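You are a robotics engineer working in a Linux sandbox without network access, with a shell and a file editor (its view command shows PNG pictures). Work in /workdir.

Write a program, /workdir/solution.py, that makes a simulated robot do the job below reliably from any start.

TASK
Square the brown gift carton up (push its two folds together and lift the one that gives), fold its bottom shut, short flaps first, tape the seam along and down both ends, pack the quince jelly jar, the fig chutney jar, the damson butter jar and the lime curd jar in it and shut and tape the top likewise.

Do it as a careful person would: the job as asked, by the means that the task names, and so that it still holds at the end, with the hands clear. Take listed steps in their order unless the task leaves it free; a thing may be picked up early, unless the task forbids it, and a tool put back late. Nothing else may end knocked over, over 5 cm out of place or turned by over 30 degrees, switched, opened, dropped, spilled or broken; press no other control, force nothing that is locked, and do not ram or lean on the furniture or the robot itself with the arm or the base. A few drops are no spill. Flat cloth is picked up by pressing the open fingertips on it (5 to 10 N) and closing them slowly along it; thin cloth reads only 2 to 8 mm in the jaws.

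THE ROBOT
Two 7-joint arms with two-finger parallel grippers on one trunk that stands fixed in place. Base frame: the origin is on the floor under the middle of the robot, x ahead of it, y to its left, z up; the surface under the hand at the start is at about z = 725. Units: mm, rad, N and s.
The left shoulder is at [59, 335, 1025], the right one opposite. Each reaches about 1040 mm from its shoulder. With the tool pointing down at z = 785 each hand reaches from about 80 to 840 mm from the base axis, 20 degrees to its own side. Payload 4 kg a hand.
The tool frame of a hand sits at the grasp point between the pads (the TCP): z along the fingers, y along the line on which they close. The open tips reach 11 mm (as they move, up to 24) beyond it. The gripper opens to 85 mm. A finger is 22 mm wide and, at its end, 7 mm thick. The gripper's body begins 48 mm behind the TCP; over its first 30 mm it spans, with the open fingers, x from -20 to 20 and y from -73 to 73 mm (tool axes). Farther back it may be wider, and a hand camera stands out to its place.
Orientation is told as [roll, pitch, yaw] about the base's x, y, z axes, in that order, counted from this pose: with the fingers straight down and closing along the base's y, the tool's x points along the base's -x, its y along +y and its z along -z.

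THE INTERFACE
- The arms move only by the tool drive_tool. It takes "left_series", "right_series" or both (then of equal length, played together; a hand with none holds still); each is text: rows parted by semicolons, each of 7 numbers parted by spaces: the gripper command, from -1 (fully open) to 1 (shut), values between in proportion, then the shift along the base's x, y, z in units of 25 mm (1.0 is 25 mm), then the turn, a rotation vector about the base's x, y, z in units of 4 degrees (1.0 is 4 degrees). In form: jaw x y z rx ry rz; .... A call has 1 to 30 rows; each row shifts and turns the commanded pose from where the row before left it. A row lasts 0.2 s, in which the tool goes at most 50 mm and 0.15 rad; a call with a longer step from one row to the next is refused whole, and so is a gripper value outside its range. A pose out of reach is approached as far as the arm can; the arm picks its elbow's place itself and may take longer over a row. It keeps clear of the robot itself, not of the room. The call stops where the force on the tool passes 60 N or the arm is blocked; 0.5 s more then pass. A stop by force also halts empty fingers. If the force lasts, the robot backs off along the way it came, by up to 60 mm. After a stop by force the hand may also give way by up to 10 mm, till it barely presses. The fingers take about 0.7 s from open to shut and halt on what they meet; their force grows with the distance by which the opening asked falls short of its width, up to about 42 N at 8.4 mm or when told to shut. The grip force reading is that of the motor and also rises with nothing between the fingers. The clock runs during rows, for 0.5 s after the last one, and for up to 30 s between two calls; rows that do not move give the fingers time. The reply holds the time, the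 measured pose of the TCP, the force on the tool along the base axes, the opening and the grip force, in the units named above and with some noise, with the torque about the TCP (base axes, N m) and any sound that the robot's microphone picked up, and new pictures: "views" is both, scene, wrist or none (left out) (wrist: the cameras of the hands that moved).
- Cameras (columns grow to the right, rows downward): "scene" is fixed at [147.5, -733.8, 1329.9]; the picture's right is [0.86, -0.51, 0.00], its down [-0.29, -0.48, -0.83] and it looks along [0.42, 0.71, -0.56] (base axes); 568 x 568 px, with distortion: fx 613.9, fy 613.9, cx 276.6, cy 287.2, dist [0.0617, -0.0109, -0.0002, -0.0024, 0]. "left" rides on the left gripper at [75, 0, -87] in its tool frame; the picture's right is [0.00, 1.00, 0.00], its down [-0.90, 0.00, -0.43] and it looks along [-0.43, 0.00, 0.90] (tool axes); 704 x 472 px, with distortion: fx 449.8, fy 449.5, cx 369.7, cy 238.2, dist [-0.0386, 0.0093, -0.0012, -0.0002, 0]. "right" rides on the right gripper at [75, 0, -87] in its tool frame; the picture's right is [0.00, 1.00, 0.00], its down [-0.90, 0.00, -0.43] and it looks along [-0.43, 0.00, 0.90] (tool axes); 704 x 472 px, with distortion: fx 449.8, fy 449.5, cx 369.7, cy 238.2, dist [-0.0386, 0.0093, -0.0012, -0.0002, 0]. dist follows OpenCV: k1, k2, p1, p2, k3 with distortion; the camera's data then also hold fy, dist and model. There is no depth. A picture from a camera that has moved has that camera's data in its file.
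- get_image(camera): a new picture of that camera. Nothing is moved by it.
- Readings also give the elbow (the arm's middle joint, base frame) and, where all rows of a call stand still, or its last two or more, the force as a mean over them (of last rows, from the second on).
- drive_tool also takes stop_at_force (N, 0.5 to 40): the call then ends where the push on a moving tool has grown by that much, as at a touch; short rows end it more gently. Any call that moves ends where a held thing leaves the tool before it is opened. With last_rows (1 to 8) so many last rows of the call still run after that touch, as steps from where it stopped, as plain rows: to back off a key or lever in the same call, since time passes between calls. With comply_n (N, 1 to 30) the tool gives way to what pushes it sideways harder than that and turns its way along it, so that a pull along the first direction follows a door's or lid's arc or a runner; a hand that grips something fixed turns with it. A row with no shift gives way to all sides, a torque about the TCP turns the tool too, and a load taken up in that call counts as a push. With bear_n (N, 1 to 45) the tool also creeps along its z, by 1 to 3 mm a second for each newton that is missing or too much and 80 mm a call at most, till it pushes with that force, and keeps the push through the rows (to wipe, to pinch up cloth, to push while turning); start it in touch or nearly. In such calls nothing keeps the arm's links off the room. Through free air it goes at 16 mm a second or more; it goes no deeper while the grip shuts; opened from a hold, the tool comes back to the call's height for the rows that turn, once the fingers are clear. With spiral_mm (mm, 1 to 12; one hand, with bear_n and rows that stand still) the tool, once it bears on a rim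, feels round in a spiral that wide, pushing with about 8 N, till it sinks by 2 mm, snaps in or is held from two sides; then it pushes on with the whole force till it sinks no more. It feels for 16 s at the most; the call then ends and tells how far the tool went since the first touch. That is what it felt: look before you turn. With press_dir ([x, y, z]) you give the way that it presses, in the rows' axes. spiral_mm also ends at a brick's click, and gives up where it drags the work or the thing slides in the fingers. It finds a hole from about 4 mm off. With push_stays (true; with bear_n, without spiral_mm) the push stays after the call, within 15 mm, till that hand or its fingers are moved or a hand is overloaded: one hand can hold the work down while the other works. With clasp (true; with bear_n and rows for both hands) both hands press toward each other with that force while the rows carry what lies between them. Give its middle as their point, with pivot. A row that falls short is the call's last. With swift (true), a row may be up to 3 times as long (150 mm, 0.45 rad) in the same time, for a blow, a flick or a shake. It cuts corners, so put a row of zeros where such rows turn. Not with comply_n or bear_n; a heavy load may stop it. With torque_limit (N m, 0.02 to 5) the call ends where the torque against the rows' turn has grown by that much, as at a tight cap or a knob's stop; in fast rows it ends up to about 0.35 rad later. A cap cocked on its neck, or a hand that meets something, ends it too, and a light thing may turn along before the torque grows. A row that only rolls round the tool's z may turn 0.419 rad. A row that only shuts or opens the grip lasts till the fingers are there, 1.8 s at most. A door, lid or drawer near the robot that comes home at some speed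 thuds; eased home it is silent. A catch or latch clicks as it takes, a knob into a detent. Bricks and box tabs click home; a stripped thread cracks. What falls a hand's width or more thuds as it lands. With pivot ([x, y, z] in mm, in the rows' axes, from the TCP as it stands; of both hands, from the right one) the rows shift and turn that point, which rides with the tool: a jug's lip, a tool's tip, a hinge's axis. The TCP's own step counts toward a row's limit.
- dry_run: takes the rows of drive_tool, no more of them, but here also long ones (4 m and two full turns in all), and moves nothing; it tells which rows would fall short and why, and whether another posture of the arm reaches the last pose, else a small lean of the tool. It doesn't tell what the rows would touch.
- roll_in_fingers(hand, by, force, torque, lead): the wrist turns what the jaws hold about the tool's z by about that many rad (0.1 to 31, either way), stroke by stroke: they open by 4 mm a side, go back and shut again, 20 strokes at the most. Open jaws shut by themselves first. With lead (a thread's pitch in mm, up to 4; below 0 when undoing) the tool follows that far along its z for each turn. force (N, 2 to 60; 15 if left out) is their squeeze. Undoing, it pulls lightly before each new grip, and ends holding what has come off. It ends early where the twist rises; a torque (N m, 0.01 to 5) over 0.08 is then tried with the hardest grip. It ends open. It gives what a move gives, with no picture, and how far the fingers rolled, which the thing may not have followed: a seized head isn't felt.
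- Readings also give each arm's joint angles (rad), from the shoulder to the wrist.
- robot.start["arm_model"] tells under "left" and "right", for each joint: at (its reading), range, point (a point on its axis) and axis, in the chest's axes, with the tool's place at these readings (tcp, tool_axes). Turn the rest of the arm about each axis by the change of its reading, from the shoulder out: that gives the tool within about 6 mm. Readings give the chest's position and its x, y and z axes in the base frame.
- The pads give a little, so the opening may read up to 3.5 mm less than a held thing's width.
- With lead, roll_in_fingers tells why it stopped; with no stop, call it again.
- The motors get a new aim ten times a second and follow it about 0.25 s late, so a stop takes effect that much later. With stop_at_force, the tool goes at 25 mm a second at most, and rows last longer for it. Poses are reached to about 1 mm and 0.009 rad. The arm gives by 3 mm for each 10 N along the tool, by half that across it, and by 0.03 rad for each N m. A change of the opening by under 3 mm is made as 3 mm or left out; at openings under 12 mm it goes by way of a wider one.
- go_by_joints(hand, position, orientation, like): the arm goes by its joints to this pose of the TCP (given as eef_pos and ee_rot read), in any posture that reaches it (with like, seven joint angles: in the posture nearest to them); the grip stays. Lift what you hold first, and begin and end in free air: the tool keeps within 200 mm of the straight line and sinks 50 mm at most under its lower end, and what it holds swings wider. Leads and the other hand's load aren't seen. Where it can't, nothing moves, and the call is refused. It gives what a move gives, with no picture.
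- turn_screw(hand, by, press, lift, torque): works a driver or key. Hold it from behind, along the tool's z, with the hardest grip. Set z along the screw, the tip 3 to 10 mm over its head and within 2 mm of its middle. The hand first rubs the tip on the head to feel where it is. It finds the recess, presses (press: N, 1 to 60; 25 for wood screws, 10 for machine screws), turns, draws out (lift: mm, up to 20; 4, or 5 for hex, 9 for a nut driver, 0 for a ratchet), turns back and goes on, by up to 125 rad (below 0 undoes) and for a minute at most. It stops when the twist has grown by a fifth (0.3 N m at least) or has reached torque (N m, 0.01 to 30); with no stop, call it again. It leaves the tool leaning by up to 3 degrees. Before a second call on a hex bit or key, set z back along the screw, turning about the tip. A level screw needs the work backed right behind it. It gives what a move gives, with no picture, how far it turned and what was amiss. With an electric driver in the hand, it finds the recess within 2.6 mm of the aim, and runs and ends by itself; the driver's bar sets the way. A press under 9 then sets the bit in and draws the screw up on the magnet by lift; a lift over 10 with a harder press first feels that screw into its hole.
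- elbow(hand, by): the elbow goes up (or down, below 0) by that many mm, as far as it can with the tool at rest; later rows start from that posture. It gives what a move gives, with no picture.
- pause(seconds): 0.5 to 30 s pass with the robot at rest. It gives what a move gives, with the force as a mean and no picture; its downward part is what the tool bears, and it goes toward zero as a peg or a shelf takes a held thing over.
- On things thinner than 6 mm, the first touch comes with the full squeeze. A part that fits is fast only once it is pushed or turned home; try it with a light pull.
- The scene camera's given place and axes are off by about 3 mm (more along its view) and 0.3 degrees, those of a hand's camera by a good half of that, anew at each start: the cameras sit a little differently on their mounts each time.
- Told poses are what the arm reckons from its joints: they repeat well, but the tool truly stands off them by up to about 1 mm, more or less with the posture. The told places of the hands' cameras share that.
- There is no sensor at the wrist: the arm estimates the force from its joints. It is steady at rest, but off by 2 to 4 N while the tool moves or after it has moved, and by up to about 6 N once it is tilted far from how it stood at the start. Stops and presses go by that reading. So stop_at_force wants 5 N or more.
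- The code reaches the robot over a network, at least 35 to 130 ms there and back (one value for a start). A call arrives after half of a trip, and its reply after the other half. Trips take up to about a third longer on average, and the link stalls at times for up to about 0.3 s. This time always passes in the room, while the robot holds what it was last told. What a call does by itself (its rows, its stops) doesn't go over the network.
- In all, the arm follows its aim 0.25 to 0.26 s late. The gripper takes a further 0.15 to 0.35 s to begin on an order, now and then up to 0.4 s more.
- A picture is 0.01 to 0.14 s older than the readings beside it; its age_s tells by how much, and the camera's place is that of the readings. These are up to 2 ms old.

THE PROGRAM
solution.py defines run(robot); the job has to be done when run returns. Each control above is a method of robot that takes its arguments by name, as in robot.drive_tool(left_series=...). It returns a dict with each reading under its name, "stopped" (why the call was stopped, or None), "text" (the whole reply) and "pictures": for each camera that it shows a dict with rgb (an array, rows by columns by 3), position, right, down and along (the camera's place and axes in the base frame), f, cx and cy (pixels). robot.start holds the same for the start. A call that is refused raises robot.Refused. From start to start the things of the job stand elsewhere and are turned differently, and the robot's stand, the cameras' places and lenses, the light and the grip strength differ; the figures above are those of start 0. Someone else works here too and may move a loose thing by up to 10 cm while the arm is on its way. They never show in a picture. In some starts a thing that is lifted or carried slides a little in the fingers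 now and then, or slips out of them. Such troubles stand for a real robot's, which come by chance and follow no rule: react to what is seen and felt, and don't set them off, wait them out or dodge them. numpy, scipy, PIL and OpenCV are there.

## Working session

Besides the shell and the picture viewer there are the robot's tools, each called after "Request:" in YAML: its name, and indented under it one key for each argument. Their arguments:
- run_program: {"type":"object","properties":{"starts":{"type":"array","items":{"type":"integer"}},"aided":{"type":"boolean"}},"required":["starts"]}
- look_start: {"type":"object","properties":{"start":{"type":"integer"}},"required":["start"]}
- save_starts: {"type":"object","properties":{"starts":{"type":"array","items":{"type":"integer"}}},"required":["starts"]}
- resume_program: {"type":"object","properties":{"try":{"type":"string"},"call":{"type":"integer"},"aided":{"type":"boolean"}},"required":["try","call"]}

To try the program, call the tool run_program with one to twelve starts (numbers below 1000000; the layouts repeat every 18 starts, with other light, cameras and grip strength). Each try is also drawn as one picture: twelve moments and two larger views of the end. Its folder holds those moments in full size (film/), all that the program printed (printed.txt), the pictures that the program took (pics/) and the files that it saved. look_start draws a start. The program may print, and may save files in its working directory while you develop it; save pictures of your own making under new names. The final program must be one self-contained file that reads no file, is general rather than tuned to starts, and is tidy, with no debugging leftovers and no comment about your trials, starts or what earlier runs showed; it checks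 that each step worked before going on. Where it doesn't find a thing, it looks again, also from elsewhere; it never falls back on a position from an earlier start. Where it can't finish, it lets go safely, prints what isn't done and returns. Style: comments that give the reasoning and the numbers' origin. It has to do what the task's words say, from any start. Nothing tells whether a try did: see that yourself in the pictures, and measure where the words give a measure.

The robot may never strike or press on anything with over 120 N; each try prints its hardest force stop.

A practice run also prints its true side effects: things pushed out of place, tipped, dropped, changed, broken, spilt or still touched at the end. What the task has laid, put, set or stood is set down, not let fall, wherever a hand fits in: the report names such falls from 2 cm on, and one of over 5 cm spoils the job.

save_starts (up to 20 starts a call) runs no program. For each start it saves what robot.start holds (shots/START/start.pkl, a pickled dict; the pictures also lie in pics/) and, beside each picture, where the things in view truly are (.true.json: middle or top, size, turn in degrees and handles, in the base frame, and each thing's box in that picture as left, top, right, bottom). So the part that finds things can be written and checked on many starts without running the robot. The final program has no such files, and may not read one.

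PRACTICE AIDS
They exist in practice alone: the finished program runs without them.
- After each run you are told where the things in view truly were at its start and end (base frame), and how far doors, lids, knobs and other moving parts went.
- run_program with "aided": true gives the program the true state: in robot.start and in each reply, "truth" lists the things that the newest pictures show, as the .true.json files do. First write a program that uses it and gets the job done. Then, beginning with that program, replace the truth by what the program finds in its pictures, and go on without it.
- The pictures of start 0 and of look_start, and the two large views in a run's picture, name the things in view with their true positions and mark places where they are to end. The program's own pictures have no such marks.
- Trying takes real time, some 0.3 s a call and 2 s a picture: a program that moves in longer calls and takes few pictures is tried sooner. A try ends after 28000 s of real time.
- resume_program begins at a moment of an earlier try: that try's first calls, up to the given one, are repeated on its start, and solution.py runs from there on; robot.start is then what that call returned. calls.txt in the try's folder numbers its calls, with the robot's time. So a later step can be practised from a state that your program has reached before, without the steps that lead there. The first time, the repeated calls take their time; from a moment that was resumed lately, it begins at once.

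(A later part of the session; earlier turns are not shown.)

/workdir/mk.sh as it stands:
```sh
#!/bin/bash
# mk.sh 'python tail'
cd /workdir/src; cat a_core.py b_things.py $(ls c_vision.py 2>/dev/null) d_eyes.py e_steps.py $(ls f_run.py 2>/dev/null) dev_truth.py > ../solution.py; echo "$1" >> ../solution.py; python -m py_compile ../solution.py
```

```bash
cd /workdir/src; sed -n 330,600p e_steps.py; cat f_run.py dev_truth.py
```

```text
            self.fold(end)
        elif self.eyes.is_taped(box):
            return
        else:
            self.arms.rest("right", -180)
            self.arms.go("left", shifted(astride(box, 85), 120 * UP), shifted(astride(box, 85), 50 * UP), rest=1)
            unloaded = self.arms.force("left")[2]
            self.arms.go("left", astride(box, 85), step=5, rest=1)
            self.hold_seam(unloaded)
        self.carton = self.eyes.held_box(box, end)
        self.take_gun()
        self.roll_tape()
        self.put_gun_back()
        if not self.eyes.is_taped(self.look_at_box(end, [AJAR, CLOSED], left=90)):
            raise Trouble("the tape does not run all the way")

    def hold_seam(self, unloaded):
        """The flaps' springs take up to 9 N; the rest keeps the box from sliding under the gun."""
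        if self.arms.press("left", 13, depth=21, unloaded=unloaded) < 8:
            raise Trouble("the left hand does not feel the long flaps")

    def fold(self, end):
        """Fold the short flaps, then the long ones. The left hand ends holding the seam shut."""
        arms, box = self.arms, self.carton
        arms.rest("right", -180)

        def short_flap(side, angle, lift=0):
            axes = turn(EY, -10 * side) @ yawed(90 * side - 90)
            return shifted(on_flap(box, -side * EX, 0, angle, axes), lift * UP)

        # Held 15 degrees past flat for a while, they stay more than half shut.
        arms.both(short_flap, [(-22, 80), (-22, -3)])
        arms.both(short_flap, [(angle, -3) for angle in range(0, 106, 15)], step=12)
        arms.wait(6)
        arms.both(short_flap, [(80,), (60,), (40, 10)], step=15)

        # The left hand's open fingers keep both down while the right long flap comes over.
        start = -55 if end == "top" else -25  # outside of the long flaps, which packing has spread
        slant = leaning(-1, 28, 90)
        right_flap = [on_flap(box, -EY, 35 * EX, angle, slant) for angle in (*range(start, 85, 12), 91)]
        outside = box.axes @ vec(0, -20, 0)
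        arms.go("right", (box.at(60, -20, 125), box.axes @ leaning(-1, 15, 180)),
                (box.at(60, -170, 150), None), shifted(right_flap[0], outside + 80 * UP),
                shifted(right_flap[0], outside))
        keep = [box.waypoint((0, 32, height), leaning(1, 15, 270), tip(1, OPEN), OPEN) for height in (116, 56, -12)]
        arms.go("left", (box.at(-60, 20, 125), box.axes @ leaning(1, 15, 0)),
                (box.at(-30, 70, 140), box.axes @ leaning(1, 15, 90), OPEN),
                (None, box.axes @ leaning(1, 15, 180)), *keep[:2])
        arms.go("left", keep[2], step=10)
        unloaded = arms.force("right")[2]
        arms.go("right", *right_flap, step=8, rest=1)
        # Folding the last flap takes some 5 N sideways, which only this press holds the box against.
        if arms.press("right", 19, depth=16, unloaded=unloaded) < 12:
            raise Trouble("the right hand does not feel its long flap")

        arms.withdraw("left", 110)
        over = shifted(astride(box, start, 76), box.axes @ vec(0, 10, 0))
        arms.go("left", (box.at(-60, 160, 130), box.axes @ yawed(180), 76), (None, box.axes @ yawed(90)),
                (None, over[1]), shifted(over, 70 * UP), over, rest=1)
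        unloaded = arms.force("left")[2]
        arms.go("left", *(astride(box, angle) for angle in (*range(start // 2, 80, 14), 85)), step=12, rest=1)
        self.hold_seam(unloaded)
        arms.withdraw("right", 110)
        arms.go("right", (box.at(110, -150, 190), None), (None, yawed(-180)))

    def take_gun(self):
        """Take the gun by its handle, roll it upright, and see how it then lies in the hand."""
        arms = self.arms
        for _ in range(3):
            arms.rest("right", -180)
            gun = self.gun = self.eyes.gun(self.eyes.gun(self.gun.origin).origin, height=980)
            take = (*holding_gun(vec(0, 0, 0), gun.origin, gun.axes), 50)
            arms.go("right", shifted(take, 60 * UP))
            if not arms.go("right", take, stop_at_force=15) and 19 < arms.grip("right", SHUT) < 26:
                break
            arms.grip("right", 50)
            arms.shift("right", 100 * UP)
        else:
            raise Trouble("the right hand misses the gun's handle")
        # The gun still lies flat, so whatever this first picture shows is the camera's own error.
        zero = self.eyes.slide()
        self.gun_place, self.hold = self.gun_place or gun, HOLD
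        arms.go("right", *(rolled_up(gun, share) for share in np.linspace(0, 1, 11)[1:]),
                *gun_route(gun), swing=0.08, carrying=["right"])
        self.put_down = self.put_gun_back
        slide = self.eyes.slide() - zero
        self.hold = slid(*slide)
        if abs(slide[0]) > 25 or abs(slide[2]) > 12:
            raise Trouble("the gun has slid too far in the fingers")

    def put_gun_back(self):
        arms, gun = self.arms, self.gun_place
        self.put_down = None
        route = gun_route(gun)
        if arms.aim["right"][0][1] > route[-1][0][1] + 20:  # at the carton: lift off it first
            arms.go("right", (at_height(arms.aim["right"][0], self.carton.origin[2] + 242), None), carrying=["right"])
            arms.withdraw("left", 100)
            arms.go("right", (vec(450, -400, 1130), route[-1][1]), swing=0.1, carrying=["right"])
        hold = self.hold._replace(axes=HOLD.axes)  # the table takes the sag out again
        arms.go("right", *route[::-1], shifted(rolled_up(gun, 1, hold), 10 * UP), swing=0.1, carrying=["right"])
        arms.go("right", *(rolled_up(gun, share, hold) for share in np.linspace(1, 0, 11)), step=12, swing=0.08)
        arms.grip("right", 50)
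        arms.shift("right", 200 * UP)
        self.gun, self.gun_place = gun, None

    def roll_tape(self):
        """Up the far wall, along the seam, down the near wall, and cut."""
        arms = self.arms
        top = Frame(self.carton.at(0, 0, BOARD / 2), self.carton.yaw)

        def roller(x, z, pitch):
            return holding_gun(ROLLER, top.at(x, 0, z), top.axes @ turn(EY, pitch) @ turn(EX, 90), self.hold)

        def roll(*stages, step=5):
            arms.go("right", *(roller(*stage) for stage in stages), step=step, rest=1, carrying=["right"])

        start = roller(130, 60, 100)
        arms.go("right", shifted(start, -100 * EY), start, carrying=["right"])
        arms.go("right", roller(130, -38, 104), roller(122, -38, 104), step=20, rest=2, carrying=["right"])
        # The tape takes from about 3 N on, which is 0.6 N m at the end of the gun.
        unloaded, firm = arms.torque("right")[1], 0
        for x in range(113, 91, -3):
            roll((x, -38, 104))
            firm += unloaded - arms.torque("right")[1] > 0.6
            if unloaded - arms.torque("right")[1] > 0.95 or firm == 3:
                break
        for z in (-28, -16, -6):
            roll((x, z, 104), step=4)
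        roll((104, -3, 102), (109, 2, 102), (108, 9, 102), (101, 14, 100), (93, 14, 95), (91, 10, 90), step=4)
        for x in (75, 50, 25):
            roll((x, 10, 90), step=6)

        # The tape now holds the seam, and the left hand makes way by moving to the box's edge.
        aside = top.waypoint((-65, 50, 1), leaning(1, 40, 0), vec(0, 7, 24), SHUT)
        arms.go("left", (arms.aim["left"][0] + 60 * UP, None), shifted(aside, vec(0, 20, 56)), aside, rest=1)
        arms.press("left", 12, depth=18, unloaded=arms.force("left")[2])

        for stage in ((0, 8.5, 75), (-25, 6.5, 60), (-50, 5, 50), (-75, 5, 35), (-90, 5, 20)):
            roll(stage, step=6)
        # Pressed against the corner the level gun would wedge, so it goes round it through the air.
        roll((-97, 7, 20), (-104, 12, 20), (-113, 8, 20), (-116, -2, 20), (-116, -10, 20), step=4)

        def push():
            """The roller is 0.1 m below the hand, so the torque tells of the push as the force does."""
            return (arms.torque("right")[1] / 0.1 - arms.force("right")[0]) / 2

        x, unloaded = -113, push()
        for z in (-10, -25, -38):
            roll((x, z, 20))
            while push() - unloaded < 6 and x < -96:
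                x += 1.5
                roll((x, z, 20))
        # Tipped forward, the gun sets its blade on the tape.
        arms.sounds.clear()
        roll((-125, -38, 20), (-125, -35, 40), (-120, -28, 55), (-120, -28, 70), step=8)
        for x in np.arange(x - 15, x, 3):
            if "snap" in arms.sounds:
                break
            roll((x, -28, 70), step=3)
        roll((-135, -25, 70), step=15)

    # ---- turning over and packing

    def clasp_box(self):
        """Take the long walls between both hands' fingertips, near the box's centre of weight."""
        arms, box = self.arms, self.carton
        held = Frame(box.at(0, 0, -CLASP_DEPTH), box.yaw)
        arms.both(clasp, [(Frame(held.at(0, 0, 200), box.yaw), 0, 45, -80), (held, 0, 45, -60), (held, 0, 45, -8)],
                  rest=1)
        unloaded = arms.force("left")[1] - arms.force("right")[1]
        arms.both(clasp, [(held, 0, 45)], step=4, rest=1)
        if arms.force("left")[1] - arms.force("right")[1] - unloaded < 8:
            raise Trouble("the hands do not feel the box between them")
        return held

    def turn_over(self):
        """Roll the box end over end between both hands."""
        arms = self.arms
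        if self.turned:
            with suppress(Trouble):  # it may have come to stand on its bottom after all
                return self.look_at_box("top", [UPRIGHT], detours=())
        box = self.look_at_box("bottom", [CLOSED], left=90)
        self.rest(90, -90)
        start, self.turned = self.clasp_box(), True
        lifted, aloft = Frame(start.at(0, 0, 70), box.yaw), Frame((480, -150, 950), 0)
        over, down = (Frame(self.station + (CLASP_DEPTH + 1 + lift) * UP, 0) for lift in (72, 0))
        shares = np.linspace(0, 1, 8)[1:]
        arms.both(clasp, [(lifted, 0, 45)] + [(between(lifted, aloft, t), 0, 45 * (1 - t)) for t in shares], step=15)
        arms.both(clasp, [(aloft, roll, 0) for roll in range(10, 181, 10)], swing=0.1)
        arms.both(clasp, [(between(aloft, over, t), 180, -55 * t) for t in shares], step=15)
        arms.both(clasp, [(down, 180, -55)], step=8)
        arms.both(clasp, [(down, 180, -55, -20), (Frame(down.at(0, 0, 220), 0), 180, -55, -35)])
        self.carton = down
        self.look_at_box("top", [UPRIGHT], left=90)

    def spread_flaps(self):
        """Bend the long top flaps outward, so that a hand fits in."""
        arms = self.arms
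        box = self.box_at_station("top", left=270)
        arms.rest("right", -270)

        def inside(side, angle, radius, lift=0):
            point = (0, side * (HALF_WIDTH + radius * sin(angle) - BOARD / 2 * cos(angle)),
                     radius * cos(angle) + BOARD / 2 * sin(angle) + lift)
            return box.waypoint(point, leaning(side, 30, 270 * side), tip(1, 50), 50)

        # Held at 68 degrees for a while, they spring back to about half of that.
        arms.both(inside, [(-20, 58, 90), (-20, 58)])
        arms.both(inside, [(angle, 55) for angle in (0, 20, 35, 50, 68)], step=10)
        arms.wait(4)
        arms.both(inside, [(45, 56), (20, 58), (0, 60, 10), (0, 60, 120)], step=15)
        if max(self.look_at_box("top", [UPRIGHT, SPREAD], left=270).flaps[1::2]) > -22:
            raise Trouble("the long flaps do not stay spread")

    def is_packed(self, name):
        """True if the jar stands in the carton, as the last view of the carton shows it."""
        jar = find_jar(self.eyes.view, name)
        return bool(jar) and np.all(np.abs((jar.origin - self.carton.origin) @ self.carton.axes)[:2]
                                    < (HALF_LENGTH - 20, HALF_WIDTH - 20))

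    def pack(self, name):
        arms = self.arms
        x, y, yaw = PACKING[name]
        box = self.box_at_station("top", left=yaw)
        if self.is_packed(name):
            return
        arms.rest("right", -90)
        yaw += box.yaw
        jar = self.eyes.jar(name, self.tray.jars.get(name, self.tray.origin), yaw)
        # The hand leans toward its camera, away from the flap behind it.
        axes = turn(UP, yaw) @ turn(EY, -8) @ DOWN
        take = at_height(jar.origin, LID_HEIGHT - 5)
        arms.go("left", (take + 45 * UP, axes, 75))
        if arms.go("left", (take, axes), stop_at_force=12) or not 46 < arms.grip("left", 45) < 53:
            raise Trouble(f"the left hand missed the {name} jar")

        def set_down(place):
            """Feeling for the last 25 mm, in case the jar has slid down in the fingers."""
            arms.go("left", (place + 70 * UP, axes), (place + 25 * UP, axes), carrying=["left"])
            arms.go("left", (place - 8 * UP, axes), stop_at_force=8)
            self.put_down = None
            arms.grip("left", 62)
            arms.go("left", (place + 60 * UP, axes))

        def put_back():
            if arms.width("left") > 46:
                arms.go("left", (at_height(arms.aim["left"][0], 990), None), (at_height(take, 990), axes))
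                set_down(take)

        self.put_down = put_back
        place = at_height(box.at(x, y), take[2] + BOARD)
        over = (at_height(box.origin, 990), turn(EX, -10) @ axes)
        arms.go("left", (at_height(take, 990), None), over, (at_height((box.origin + place) / 2, 900), axes),
                carrying=["left"])
        set_down(place)
        arms.go("left", over)
        self.look_at_box("top", [SPREAD], left=yaw - box.yaw)
        if not self.is_packed(name):
            raise Trouble(f"the {name} jar does not stand in the carton")


def run(robot):
    job = Job(robot)
    steps = [("find the tray and the tape gun", job.survey),
             ("square the carton up", job.square_up),
             ("stand it bottom up", job.stand_up),
             ("shut and tape the bottom", partial(job.shut, "bottom")),
             ("turn the carton over", job.turn_over),
             ("spread its top flaps", job.spread_flaps),
             *((f"pack the {name} jar", partial(job.pack, name)) for name in JARS),
             ("shut and tape the top", partial(job.shut, "top"))]
    for number, (name, step) in enumerate(steps):
        for _ in range(4):
            try:
                step()
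                break
            except Trouble as trouble:
                print(f"{name}: {trouble}")
                job.let_go()
        else:
            print("Not done:", "; ".join(name for name, _ in steps[number:]))
            return
    with suppress(Trouble):
        job.rest(0, 0)
    print("The carton is packed, shut and taped.")

# ================= dev: logging =================
import pickle,time,sys
P_='brown gift carton'; SEEN={}
_look=Arms.look
def look(self,hand,camera_at,yaw,tilt):
    v=_look(self,hand,camera_at,yaw,tilt); v['truth']={t['name']:t for t in self.reading.get('truth') or []}; return v
Arms.look=look
def t_flat(v):
    c=v['truth'].get(P_)
    if c: f=Frame(at_height(c['centre'],TABLE),wrap(c['yaw']+90)); return Frame(f.at(0,-70),f.yaw)
def t_tube(v):
    T=v['truth']; t=T[P_+' back bottom flap']; H=vec(*t['pivot']); yaw=wrap(heading(t['axis'])+90,180)
    f=Frame(H,yaw); f=Frame(f.at(WALL/2,0),yaw); f.corner=np.degrees(np.arcsin(min(1,(H[2]-726.75)/144))); return f
def t_box(v,end,*a,**k):
    T=v['truth']; K=[f'{P_} {n} {end} flap' for n in('left','right','front','back')]
    P=[vec(*T[k]['pivot']) for k in K if k in T]
    f,b=(T.get(k) for k in K[2:])
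    C=(vec(*f['pivot'])+vec(*b['pivot']))/2; r=Frame(C,wrap(heading(f['axis']),180))
    if len(P)==4: r=Frame(at_height(np.mean(P,0),C[2]),wrap(heading(P[1]-P[0]),180))
    r.flaps=[T[k]['now'] if k in T else None for k in K]; return r
def t_gun(v):
    g=v['truth'].get('red tape gun')
    if g: return Frame(g['centre'],g['yaw'])
def t_jar(v,name):
    j=v['truth'].get(name+' jar')
    if j: return Frame(at_height(j['centre'],LID_HEIGHT),0)
TRUE=dict(find_flat=t_flat,find_tube=t_tube,find_box=t_box,find_gun=t_gun,find_jar=t_jar,find_tray=None,find_tape=None,find_slide=None)
_n=[0]; _last=[None]
def fmt(f): return str(f if f is None else np.round(f,2)) if not isinstance(f,Frame) else f"{np.round(f.origin,1).tolist()} {f.yaw:.1f} "+(f'corner {f.corner:.0f}' if hasattr(f,'corner') else '')
def hook(name):
    real=globals()[name]
    def f(v,*a,**k):
        if _last[0] is not v['rgb']:
            _last[0]=v['rgb']; _n[0]+=1; d=dict(v); d['rgb']=cv2.imencode('.png',v['rgb'][:,:,::-1])[1]; P=lambda x:(x.origin,x.yaw) if isinstance(x,Frame) else x
            pickle.dump((name,[P(x) for x in a],{n:P(x) for n,x in k.items()},d),open(f'look_{_n[0]:02d}.pkl','wb'))
        try: t=TRUE[name](v,*a,**k)
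        except (KeyError,TypeError): t=None
        n=len(LAST); r=real(v,*a,**k)
        log(f'#{_n[0]}',name,*[x for x in a if isinstance(x,(str,int))],fmt(r),*LAST[n:],f'ERR {np.round(r.origin-t.origin,1).tolist()} {wrap(r.yaw-t.yaw):.1f}' if t and r else 'true '+fmt(t) if t else ''); return r
    globals()[name]=f
def log(*a): print(*a,file=LOG,flush=True)
class Counted:
    def __init__(s,r,k): s.r=r; s.k=k; s.start=r.start; s.Refused=r.Refused; s.step=None
    def __getattr__(s,name):
        def call(**kw):
            fr=sys._getframe(1); where=''; top=''
            while fr:
                if isinstance(fr.f_locals.get('self'),Job): where=where or f'{fr.f_code.co_name}:{fr.f_lineno}'; top=(fr.f_code.co_name,fr.f_locals.get('end') or fr.f_locals.get('name'))
                fr=fr.f_back
            if top!=s.step: s.step=top; log('==',top,s.k)
            o=getattr(s.r,name)(**kw); s.k+=1
            i=lambda v:','.join(f'{x:.0f}' for x in v)
            extra=[l[:150] for l in o['text'].split('\n') if l and not l.startswith(('clock','left_','right_','chest','left joints allow','right joints allow','pictures','truth','taken','left joint','right joint'))]
            hs=[h for h in HANDS if h+'_series' in kw or kw.get('hand')==h]
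            if 'clock' in o: log(f"[{s.k}] {o['clock']:.0f} {where} "+' '.join(f"{h[0].upper()}{'*' if h in hs else ''}({i(o[h+'_eef_pos'])}) F{i(o[h+'_force'])} w{o[h+'_grip_width']:.1f}" for h in HANDS),f"Ty{o['right_wrist_torque'][1]}",*extra); print(s.k,where,*[i(np.degrees(o[h+'_joint angles'])) for h in HANDS],file=JL,flush=True)
            return o
        return call
def dev(robot,first=0):
    global LOG,JL
    LOG=open('log.txt','w'); JL=open('joints.txt','w')
    for n in TRUE: hook(n)
    return Counted(robot,first)
final_run=run
def run(robot): final_run(dev(robot))
```

```bash
cd /workdir; ./mk.sh ''; nproc; free -g | head -2; ls runs | tail -5
```

```text
2
               total        used        free      shared  buff/cache   available
Mem:               3           0           3           0           0           3
051_start58
052_start2
053_start2
053_start36
054_start21
```

Request:
run_program:
  starts: [0,2,3]
  aided: true

```text
start 0: the program ran to its end; ended at 1286 s after 537 calls; force stops 0; side effects: none; picture: runs/055_start0/film.png
truly, at the start (base frame, mm): brown gift carton middle [524.0, -174.0, 727.0], turned -74.0 degrees; quince jelly jar middle [526.0, 157.0, 760.0], turned -144.0 degrees; brown gift carton inside top [483.0, -185.0, 798.0], turned -74.0 degrees; fig chutney jar middle [469.0, 93.0, 760.0], turned -135.0 degrees; damson butter jar middle [593.0, 97.0, 760.0], turned -126.0 degrees; lime curd jar middle [536.0, 33.0, 760.0], turned -117.0 degrees; yellow jar tray middle [531.0, 95.0, 731.0], turned -132.0 degrees; brown gift carton left bottom flap middle [440.0, -171.0, 733.0], turned to 0.0 degrees (shut 90.0, open 0.0); brown gift carton left wall middle [517.0, -149.0, 733.0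], turned to 2.0 degrees (shut 90.0, open 0.0); brown gift carton front bottom flap middle [443.0, -196.0, 727.0], turned to 0.0 degrees (shut 90.0, open 0.0); brown gift carton back bottom flap middle [480.0, -331.0, 736.0], turned to 0.0 degrees (shut 90.0, open 0.0); brown gift carton back wall middle [561.0, -308.0, 736.0], turned to 178.0 degrees (shut 90.0, open 0.0); teal shorts middle [660.0, 363.0, 761.0], its own corners (two of the hem, then the upper outer ends) [[621.0, 315.0, 730.0], [731.0, 335.0, 730.0], [748.0, 312.0, 754.0], [618.0, 272.0, 734.0]], the middle of its top edge [746.0, 355.0, 774.0], 20% lying open; brown gift carton right bottom flap middle [491.0, -354.0, 729.0], turned to -0.0 degrees (shut 90.0, open 0.0); brown gift carton right wall middle [568.0, -333.0, 729.0], turned to 2.0 degrees (shut 90.0, open 0.0); brown gift carton left top flap middle [594.0, -128.0, 733.0], turned to 0.0 degrees (shut 90.0, open 0.0)
truly, at the end (base frame, mm): brown gift carton middle [472.0, -272.0, 775.0], turned -178.0 degrees; lime curd jar middle [420.0, -204.0, 763.0], turned -122.0 degrees; brown gift carton front top flap middle [471.0, -237.0, 823.0], turned to 90.3 degrees (shut 90.0, open 0.0); red tape gun middle [495.0, -531.0, 754.0], turned -4.0 degrees; brown gift carton left top flap middle [528.0, -201.0, 819.0], turned to 90.0 degrees (shut 90.0, open 0.0); brown gift carton right top flap middle [406.0, -201.0, 819.0], turned to 90.0 degrees (shut 90.0, open 0.0); yellow jar tray middle [531.0, 95.0, 731.0], turned -132.0 degrees; brown gift carton back top flap middle [463.0, -165.0, 823.0], turned to 90.3 degrees (shut 90.0, open 0.0); brown gift carton left wall middle [564.0, -198.0, 775.0], turned to 87.3 degrees (shut 90.0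, open 0.0); brown gift carton right wall middle [370.0, -203.0, 775.0], turned to 87.3 degrees (shut 90.0, open 0.0); brown gift carton back wall middle [462.0, -129.0, 775.0], turned to 92.7 degrees (shut 90.0, open 0.0); teal shorts middle [660.0, 363.0, 761.0], its own corners (two of the hem, then the upper outer ends) [[621.0, 315.0, 730.0], [731.0, 335.0, 730.0], [748.0, 312.0, 754.0], [618.0, 272.0, 734.0]], the middle of its top edge [746.0, 355.0, 774.0], 20% lying open; brown gift carton back bottom flap middle [463.0, -165.0, 727.0], turned to 90.0 degrees (shut 90.0, open 0.0)
truly, parts that move: brown gift carton left bottom flap turns from 90 (shut) to 0 (open) degrees: 0 at the start, 0 to 100.3 on the way, 89.7 at the end; brown gift carton left wall turns from 90 (shut) to 0 (open) degrees: 2 at the start, 2 to 135 on the way, 87.3 at the end; brown gift carton front bottom flap turns from 90 (shut) to 0 (open) degrees: 0 at the start, -1.5 to 90.6 on the way, 90 at the end; brown gift carton back bottom flap turns from 90 (shut) to 0 (open) degrees: 0 at the start, -3.1 to 90.3 on the way, 90 at the end; brown gift carton back wall turns from 90 (shut) to 0 (open) degrees: 178 at the start, 45 to 178 on the way, 92.7 at the end; brown gift carton right bottom flap turns from 90 (shut) to 0 (open) degrees: -0 at the start, -6.3 to 98.5 on the way, 89.7 at the end; brown gift carton right wall turns from 90 (shut) to 0 (open) degrees: 2 at the start, 2 to 135 on the way, 87.3 at the end; brown gift carton left top flap turns from 90 (shut) to 0 (open) degrees: 0 at the start, 0 to 98.4 on the way, 90 at the end
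shut and tape the bottom: the tape does not run all the way
The carton is packed, shut and taped.

start 2: the program ran to its end; ended at 924 s after 389 calls; force stops 0; side effects: none; picture: runs/055_start2/film.png
truly, at the start (base frame, mm): brown gift carton middle [513.0, -157.0, 727.0], turned 177.0 degrees; quince jelly jar middle [432.0, 168.0, 760.0], turned 179.0 degrees; brown gift carton inside top [515.0, -115.0, 798.0], turned 177.0 degrees; fig chutney jar middle [347.0, 153.0, 760.0], turned -172.0 degrees; damson butter jar middle [448.0, 80.0, 760.0], turned -163.0 degrees; lime curd jar middle [364.0, 64.0, 760.0], turned -154.0 degrees; brown gift carton left top flap middle [535.0, -238.0, 733.0], turned to 0.0 degrees (shut 90.0, open 0.0); brown gift carton left wall middle [538.0, -158.0, 733.0], turned to 2.0 degrees (shut 90.0, open 0.0); brown gift carton front top flap middle [509.0, -241.0, 727.0], turned to 0.0 degrees (shut 90.0, open 0.0); yellow jar tray middle [398.0, 116.0, 731.0], turned -169.0 degrees; brown gift carton back top flap middle [369.0, -234.0, 736.0], turned to 0.0 degrees (shut 90.0, open 0.0); brown gift carton back wall middle [373.0, -150.0, 736.0], turned to 178.0 degrees (shut 90.0, open 0.0); brown gift carton left bottom flap middle [542.0, -78.0, 733.0], turned to 0.0 degrees (shut 90.0, open 0.0); brown gift carton front bottom flap middle [517.0, -73.0, 727.0], turned to 0.0 degrees (shut 90.0, open 0.0); brown gift carton back bottom flap middle [377.0, -66.0, 736.0], turned to 0.0 degrees (shut 90.0, open 0.0); parcel leaflet middle [830.0, -250.0, 858.0], turned -90.0 degrees
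truly, at the end (base frame, mm): brown gift carton middle [472.0, -272.0, 775.0], turned 180.0 degrees; quince jelly jar middle [472.0, -237.0, 760.0], turned 178.0 degrees; fig chutney jar middle [469.0, -163.0, 760.0], turned -169.0 degrees; damson butter jar middle [518.0, -200.0, 763.0], turned -164.0 degrees; brown gift carton front top flap middle [472.0, -293.0, 852.0], turned to -36.3 degrees (shut 90.0, open 0.0); brown gift carton right top flap middle [372.0, -200.0, 855.0], turned to 0.2 degrees (shut 90.0, open 0.0); yellow jar tray middle [398.0, 116.0, 731.0], turned -170.0 degrees; red tape gun middle [484.0, -554.0, 754.0], turned 0.0 degrees; brown gift carton back top flap middle [466.0, -108.0, 852.0], turned to -34.8 degrees (shut 90.0, open 0.0); brown gift carton left wall middle [566.0, -200.0, 775.0], turned to 87.3 degrees (shut 90.0, open 0.0); brown gift carton right wall middle [372.0, -200.0, 775.0], turned to 87.3 degrees (shut 90.0, open 0.0); brown gift carton front bottom flap middle [472.0, -236.0, 727.0], turned to 90.2 degrees (shut 90.0, open 0.0); brown gift carton left bottom flap middle [530.0, -202.0, 731.0], turned to 89.8 degrees (shut 90.0, open 0.0); brown gift carton back wall middle [466.0, -129.0, 775.0], turned to 92.7 degrees (shut 90.0, open 0.0); brown gift carton right bottom flap middle [408.0, -199.0, 731.0], turned to 89.9 degrees (shut 90.0, open 0.0); brown gift carton back bottom flap middle [466.0, -164.0, 727.0], turned to 90.2 degrees (shut 90.0, open 0.0)
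truly, parts that move: brown gift carton left top flap turns from 90 (shut) to 0 (open) degrees: 0 at the start, 0 to 0 on the way, -0 at the end; brown gift carton left wall turns from 90 (shut) to 0 (open) degrees: 2 at the start, 2 to 135 on the way, 87.3 at the end; brown gift carton front top flap turns from 90 (shut) to 0 (open) degrees: 0 at the start, -66.2 to 2.6 on the way, -36.3 at the end; brown gift carton back top flap turns from 90 (shut) to 0 (open) degrees: 0 at the start, -63.8 to 1.6 on the way, -34.8 at the end; brown gift carton back wall turns from 90 (shut) to 0 (open) degrees: 178 at the start, 45 to 178 on the way, 92.7 at the end; brown gift carton left bottom flap turns from 90 (shut) to 0 (open) degrees: 0 at the start, 0 to 99.8 on the way, 89.8 at the end; brown gift carton front bottom flap turns from 90 (shut) to 0 (open) degrees: 0 at the start, -1.5 to 90.6 on the way, 90.2 at the end; brown gift carton back bottom flap turns from 90 (shut) to 0 (open) degrees: 0 at the start, -3.9 to 90.3 on the way, 90.2 at the end
pack the lime curd jar: what was carried left the hand
pack the lime curd jar: the lime curd jar is not to be seen
pack the lime curd jar: the lime curd jar is not to be seen
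pack the lime curd jar: the lime curd jar is not to be seen
Not done: pack the lime curd jar; shut and tape the top

start 3: the program ran to its end; ended at 1120 s after 467 calls; force stops 0; side effects: none; picture: runs/055_start3/film.png
truly, at the start (base frame, mm): brown gift carton middle [415.0, -131.0, 727.0], turned -118.0 degrees; quince jelly jar middle [538.0, 220.0, 760.0], turned -174.0 degrees; brown gift carton inside top [377.0, -111.0, 798.0], turned -118.0 degrees; fig chutney jar middle [457.0, 193.0, 760.0], turned -165.0 degrees; damson butter jar middle [566.0, 134.0, 760.0], turned -156.0 degrees; lime curd jar middle [485.0, 107.0, 760.0], turned -147.0 degrees; brown gift carton left top flap middle [497.0, -146.0, 733.0], turned to 0.0 degrees (shut 90.0, open 0.0); brown gift carton front top flap middle [489.0, -170.0, 727.0], turned to 0.0 degrees (shut 90.0, open 0.0); brown gift carton left wall middle [426.0, -109.0, 733.0], turned to 2.0 degrees (shut 90.0, open 0.0); brown gift carton back top flap middle [424.0, -294.0, 736.0], turned to 0.0 degrees (shut 90.0, open 0.0); brown gift carton back wall middle [349.0, -255.0, 736.0], turned to 178.0 degrees (shut 90.0, open 0.0); yellow jar tray middle [512.0, 163.0, 731.0], turned -162.0 degrees; brown gift carton left bottom flap middle [356.0, -71.0, 733.0], turned to 0.0 degrees (shut 90.0, open 0.0); brown gift carton front bottom flap middle [340.0, -92.0, 727.0], turned to 0.0 degrees (shut 90.0, open 0.0); parcel leaflet middle [771.0, -58.0, 858.0], turned -89.0 degrees; red tape gun middle [429.0, -421.0, 754.0], turned -14.0 degrees
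truly, at the end (base frame, mm): brown gift carton middle [469.0, -274.0, 775.0], turned -180.0 degrees; lime curd jar middle [421.0, -203.0, 763.0], turned -147.0 degrees; brown gift carton front top flap middle [469.0, -238.0, 823.0], turned to 90.3 degrees (shut 90.0, open 0.0); red tape gun middle [507.0, -455.0, 754.0], turned -19.0 degrees; brown gift carton left top flap middle [527.0, -203.0, 819.0], turned to 90.0 degrees (shut 90.0, open 0.0); brown gift carton right top flap middle [405.0, -201.0, 819.0], turned to 90.0 degrees (shut 90.0, open 0.0); yellow jar tray middle [512.0, 164.0, 731.0], turned -162.0 degrees; brown gift carton back top flap middle [462.0, -166.0, 823.0], turned to 90.3 degrees (shut 90.0, open 0.0); brown gift carton left wall middle [563.0, -202.0, 775.0], turned to 87.3 degrees (shut 90.0, open 0.0); brown gift carton right wall middle [369.0, -202.0, 775.0], turned to 87.3 degrees (shut 90.0, open 0.0); brown gift carton back wall middle [462.0, -130.0, 775.0], turned to 92.7 degrees (shut 90.0, open 0.0); brown gift carton back bottom flap middle [462.0, -166.0, 727.0], turned to 90.0 degrees (shut 90.0, open 0.0)
truly, parts that move: brown gift carton left top flap turns from 90 (shut) to 0 (open) degrees: 0 at the start, 0 to 99.3 on the way, 90 at the end; brown gift carton front top flap turns from 90 (shut) to 0 (open) degrees: 0 at the start, -65.9 to 90.6 on the way, 90.3 at the end; brown gift carton left wall turns from 90 (shut) to 0 (open) degrees: 2 at the start, 2 to 135 on the way, 87.3 at the end; brown gift carton back top flap turns from 90 (shut) to 0 (open) degrees: 0 at the start, -63.9 to 90.3 on the way, 90.3 at the end; brown gift carton back wall turns from 90 (shut) to 0 (open) degrees: 178 at the start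, 45 to 178 on the way, 92.7 at the end; brown gift carton left bottom flap turns from 90 (shut) to 0 (open) degrees: 0 at the start, 0 to 99.1 on the way, 89.7 at the end; brown gift carton front bottom flap turns from 90 (shut) to 0 (open) degrees: 0 at the start, -1.5 to 90.6 on the way, 90 at the end; brown gift carton right top flap turns from 90 (shut) to 0 (open) degrees: -0 at the start, -0 to 98.7 on the way, 90 at the end
The carton is packed, shut and taped.
```

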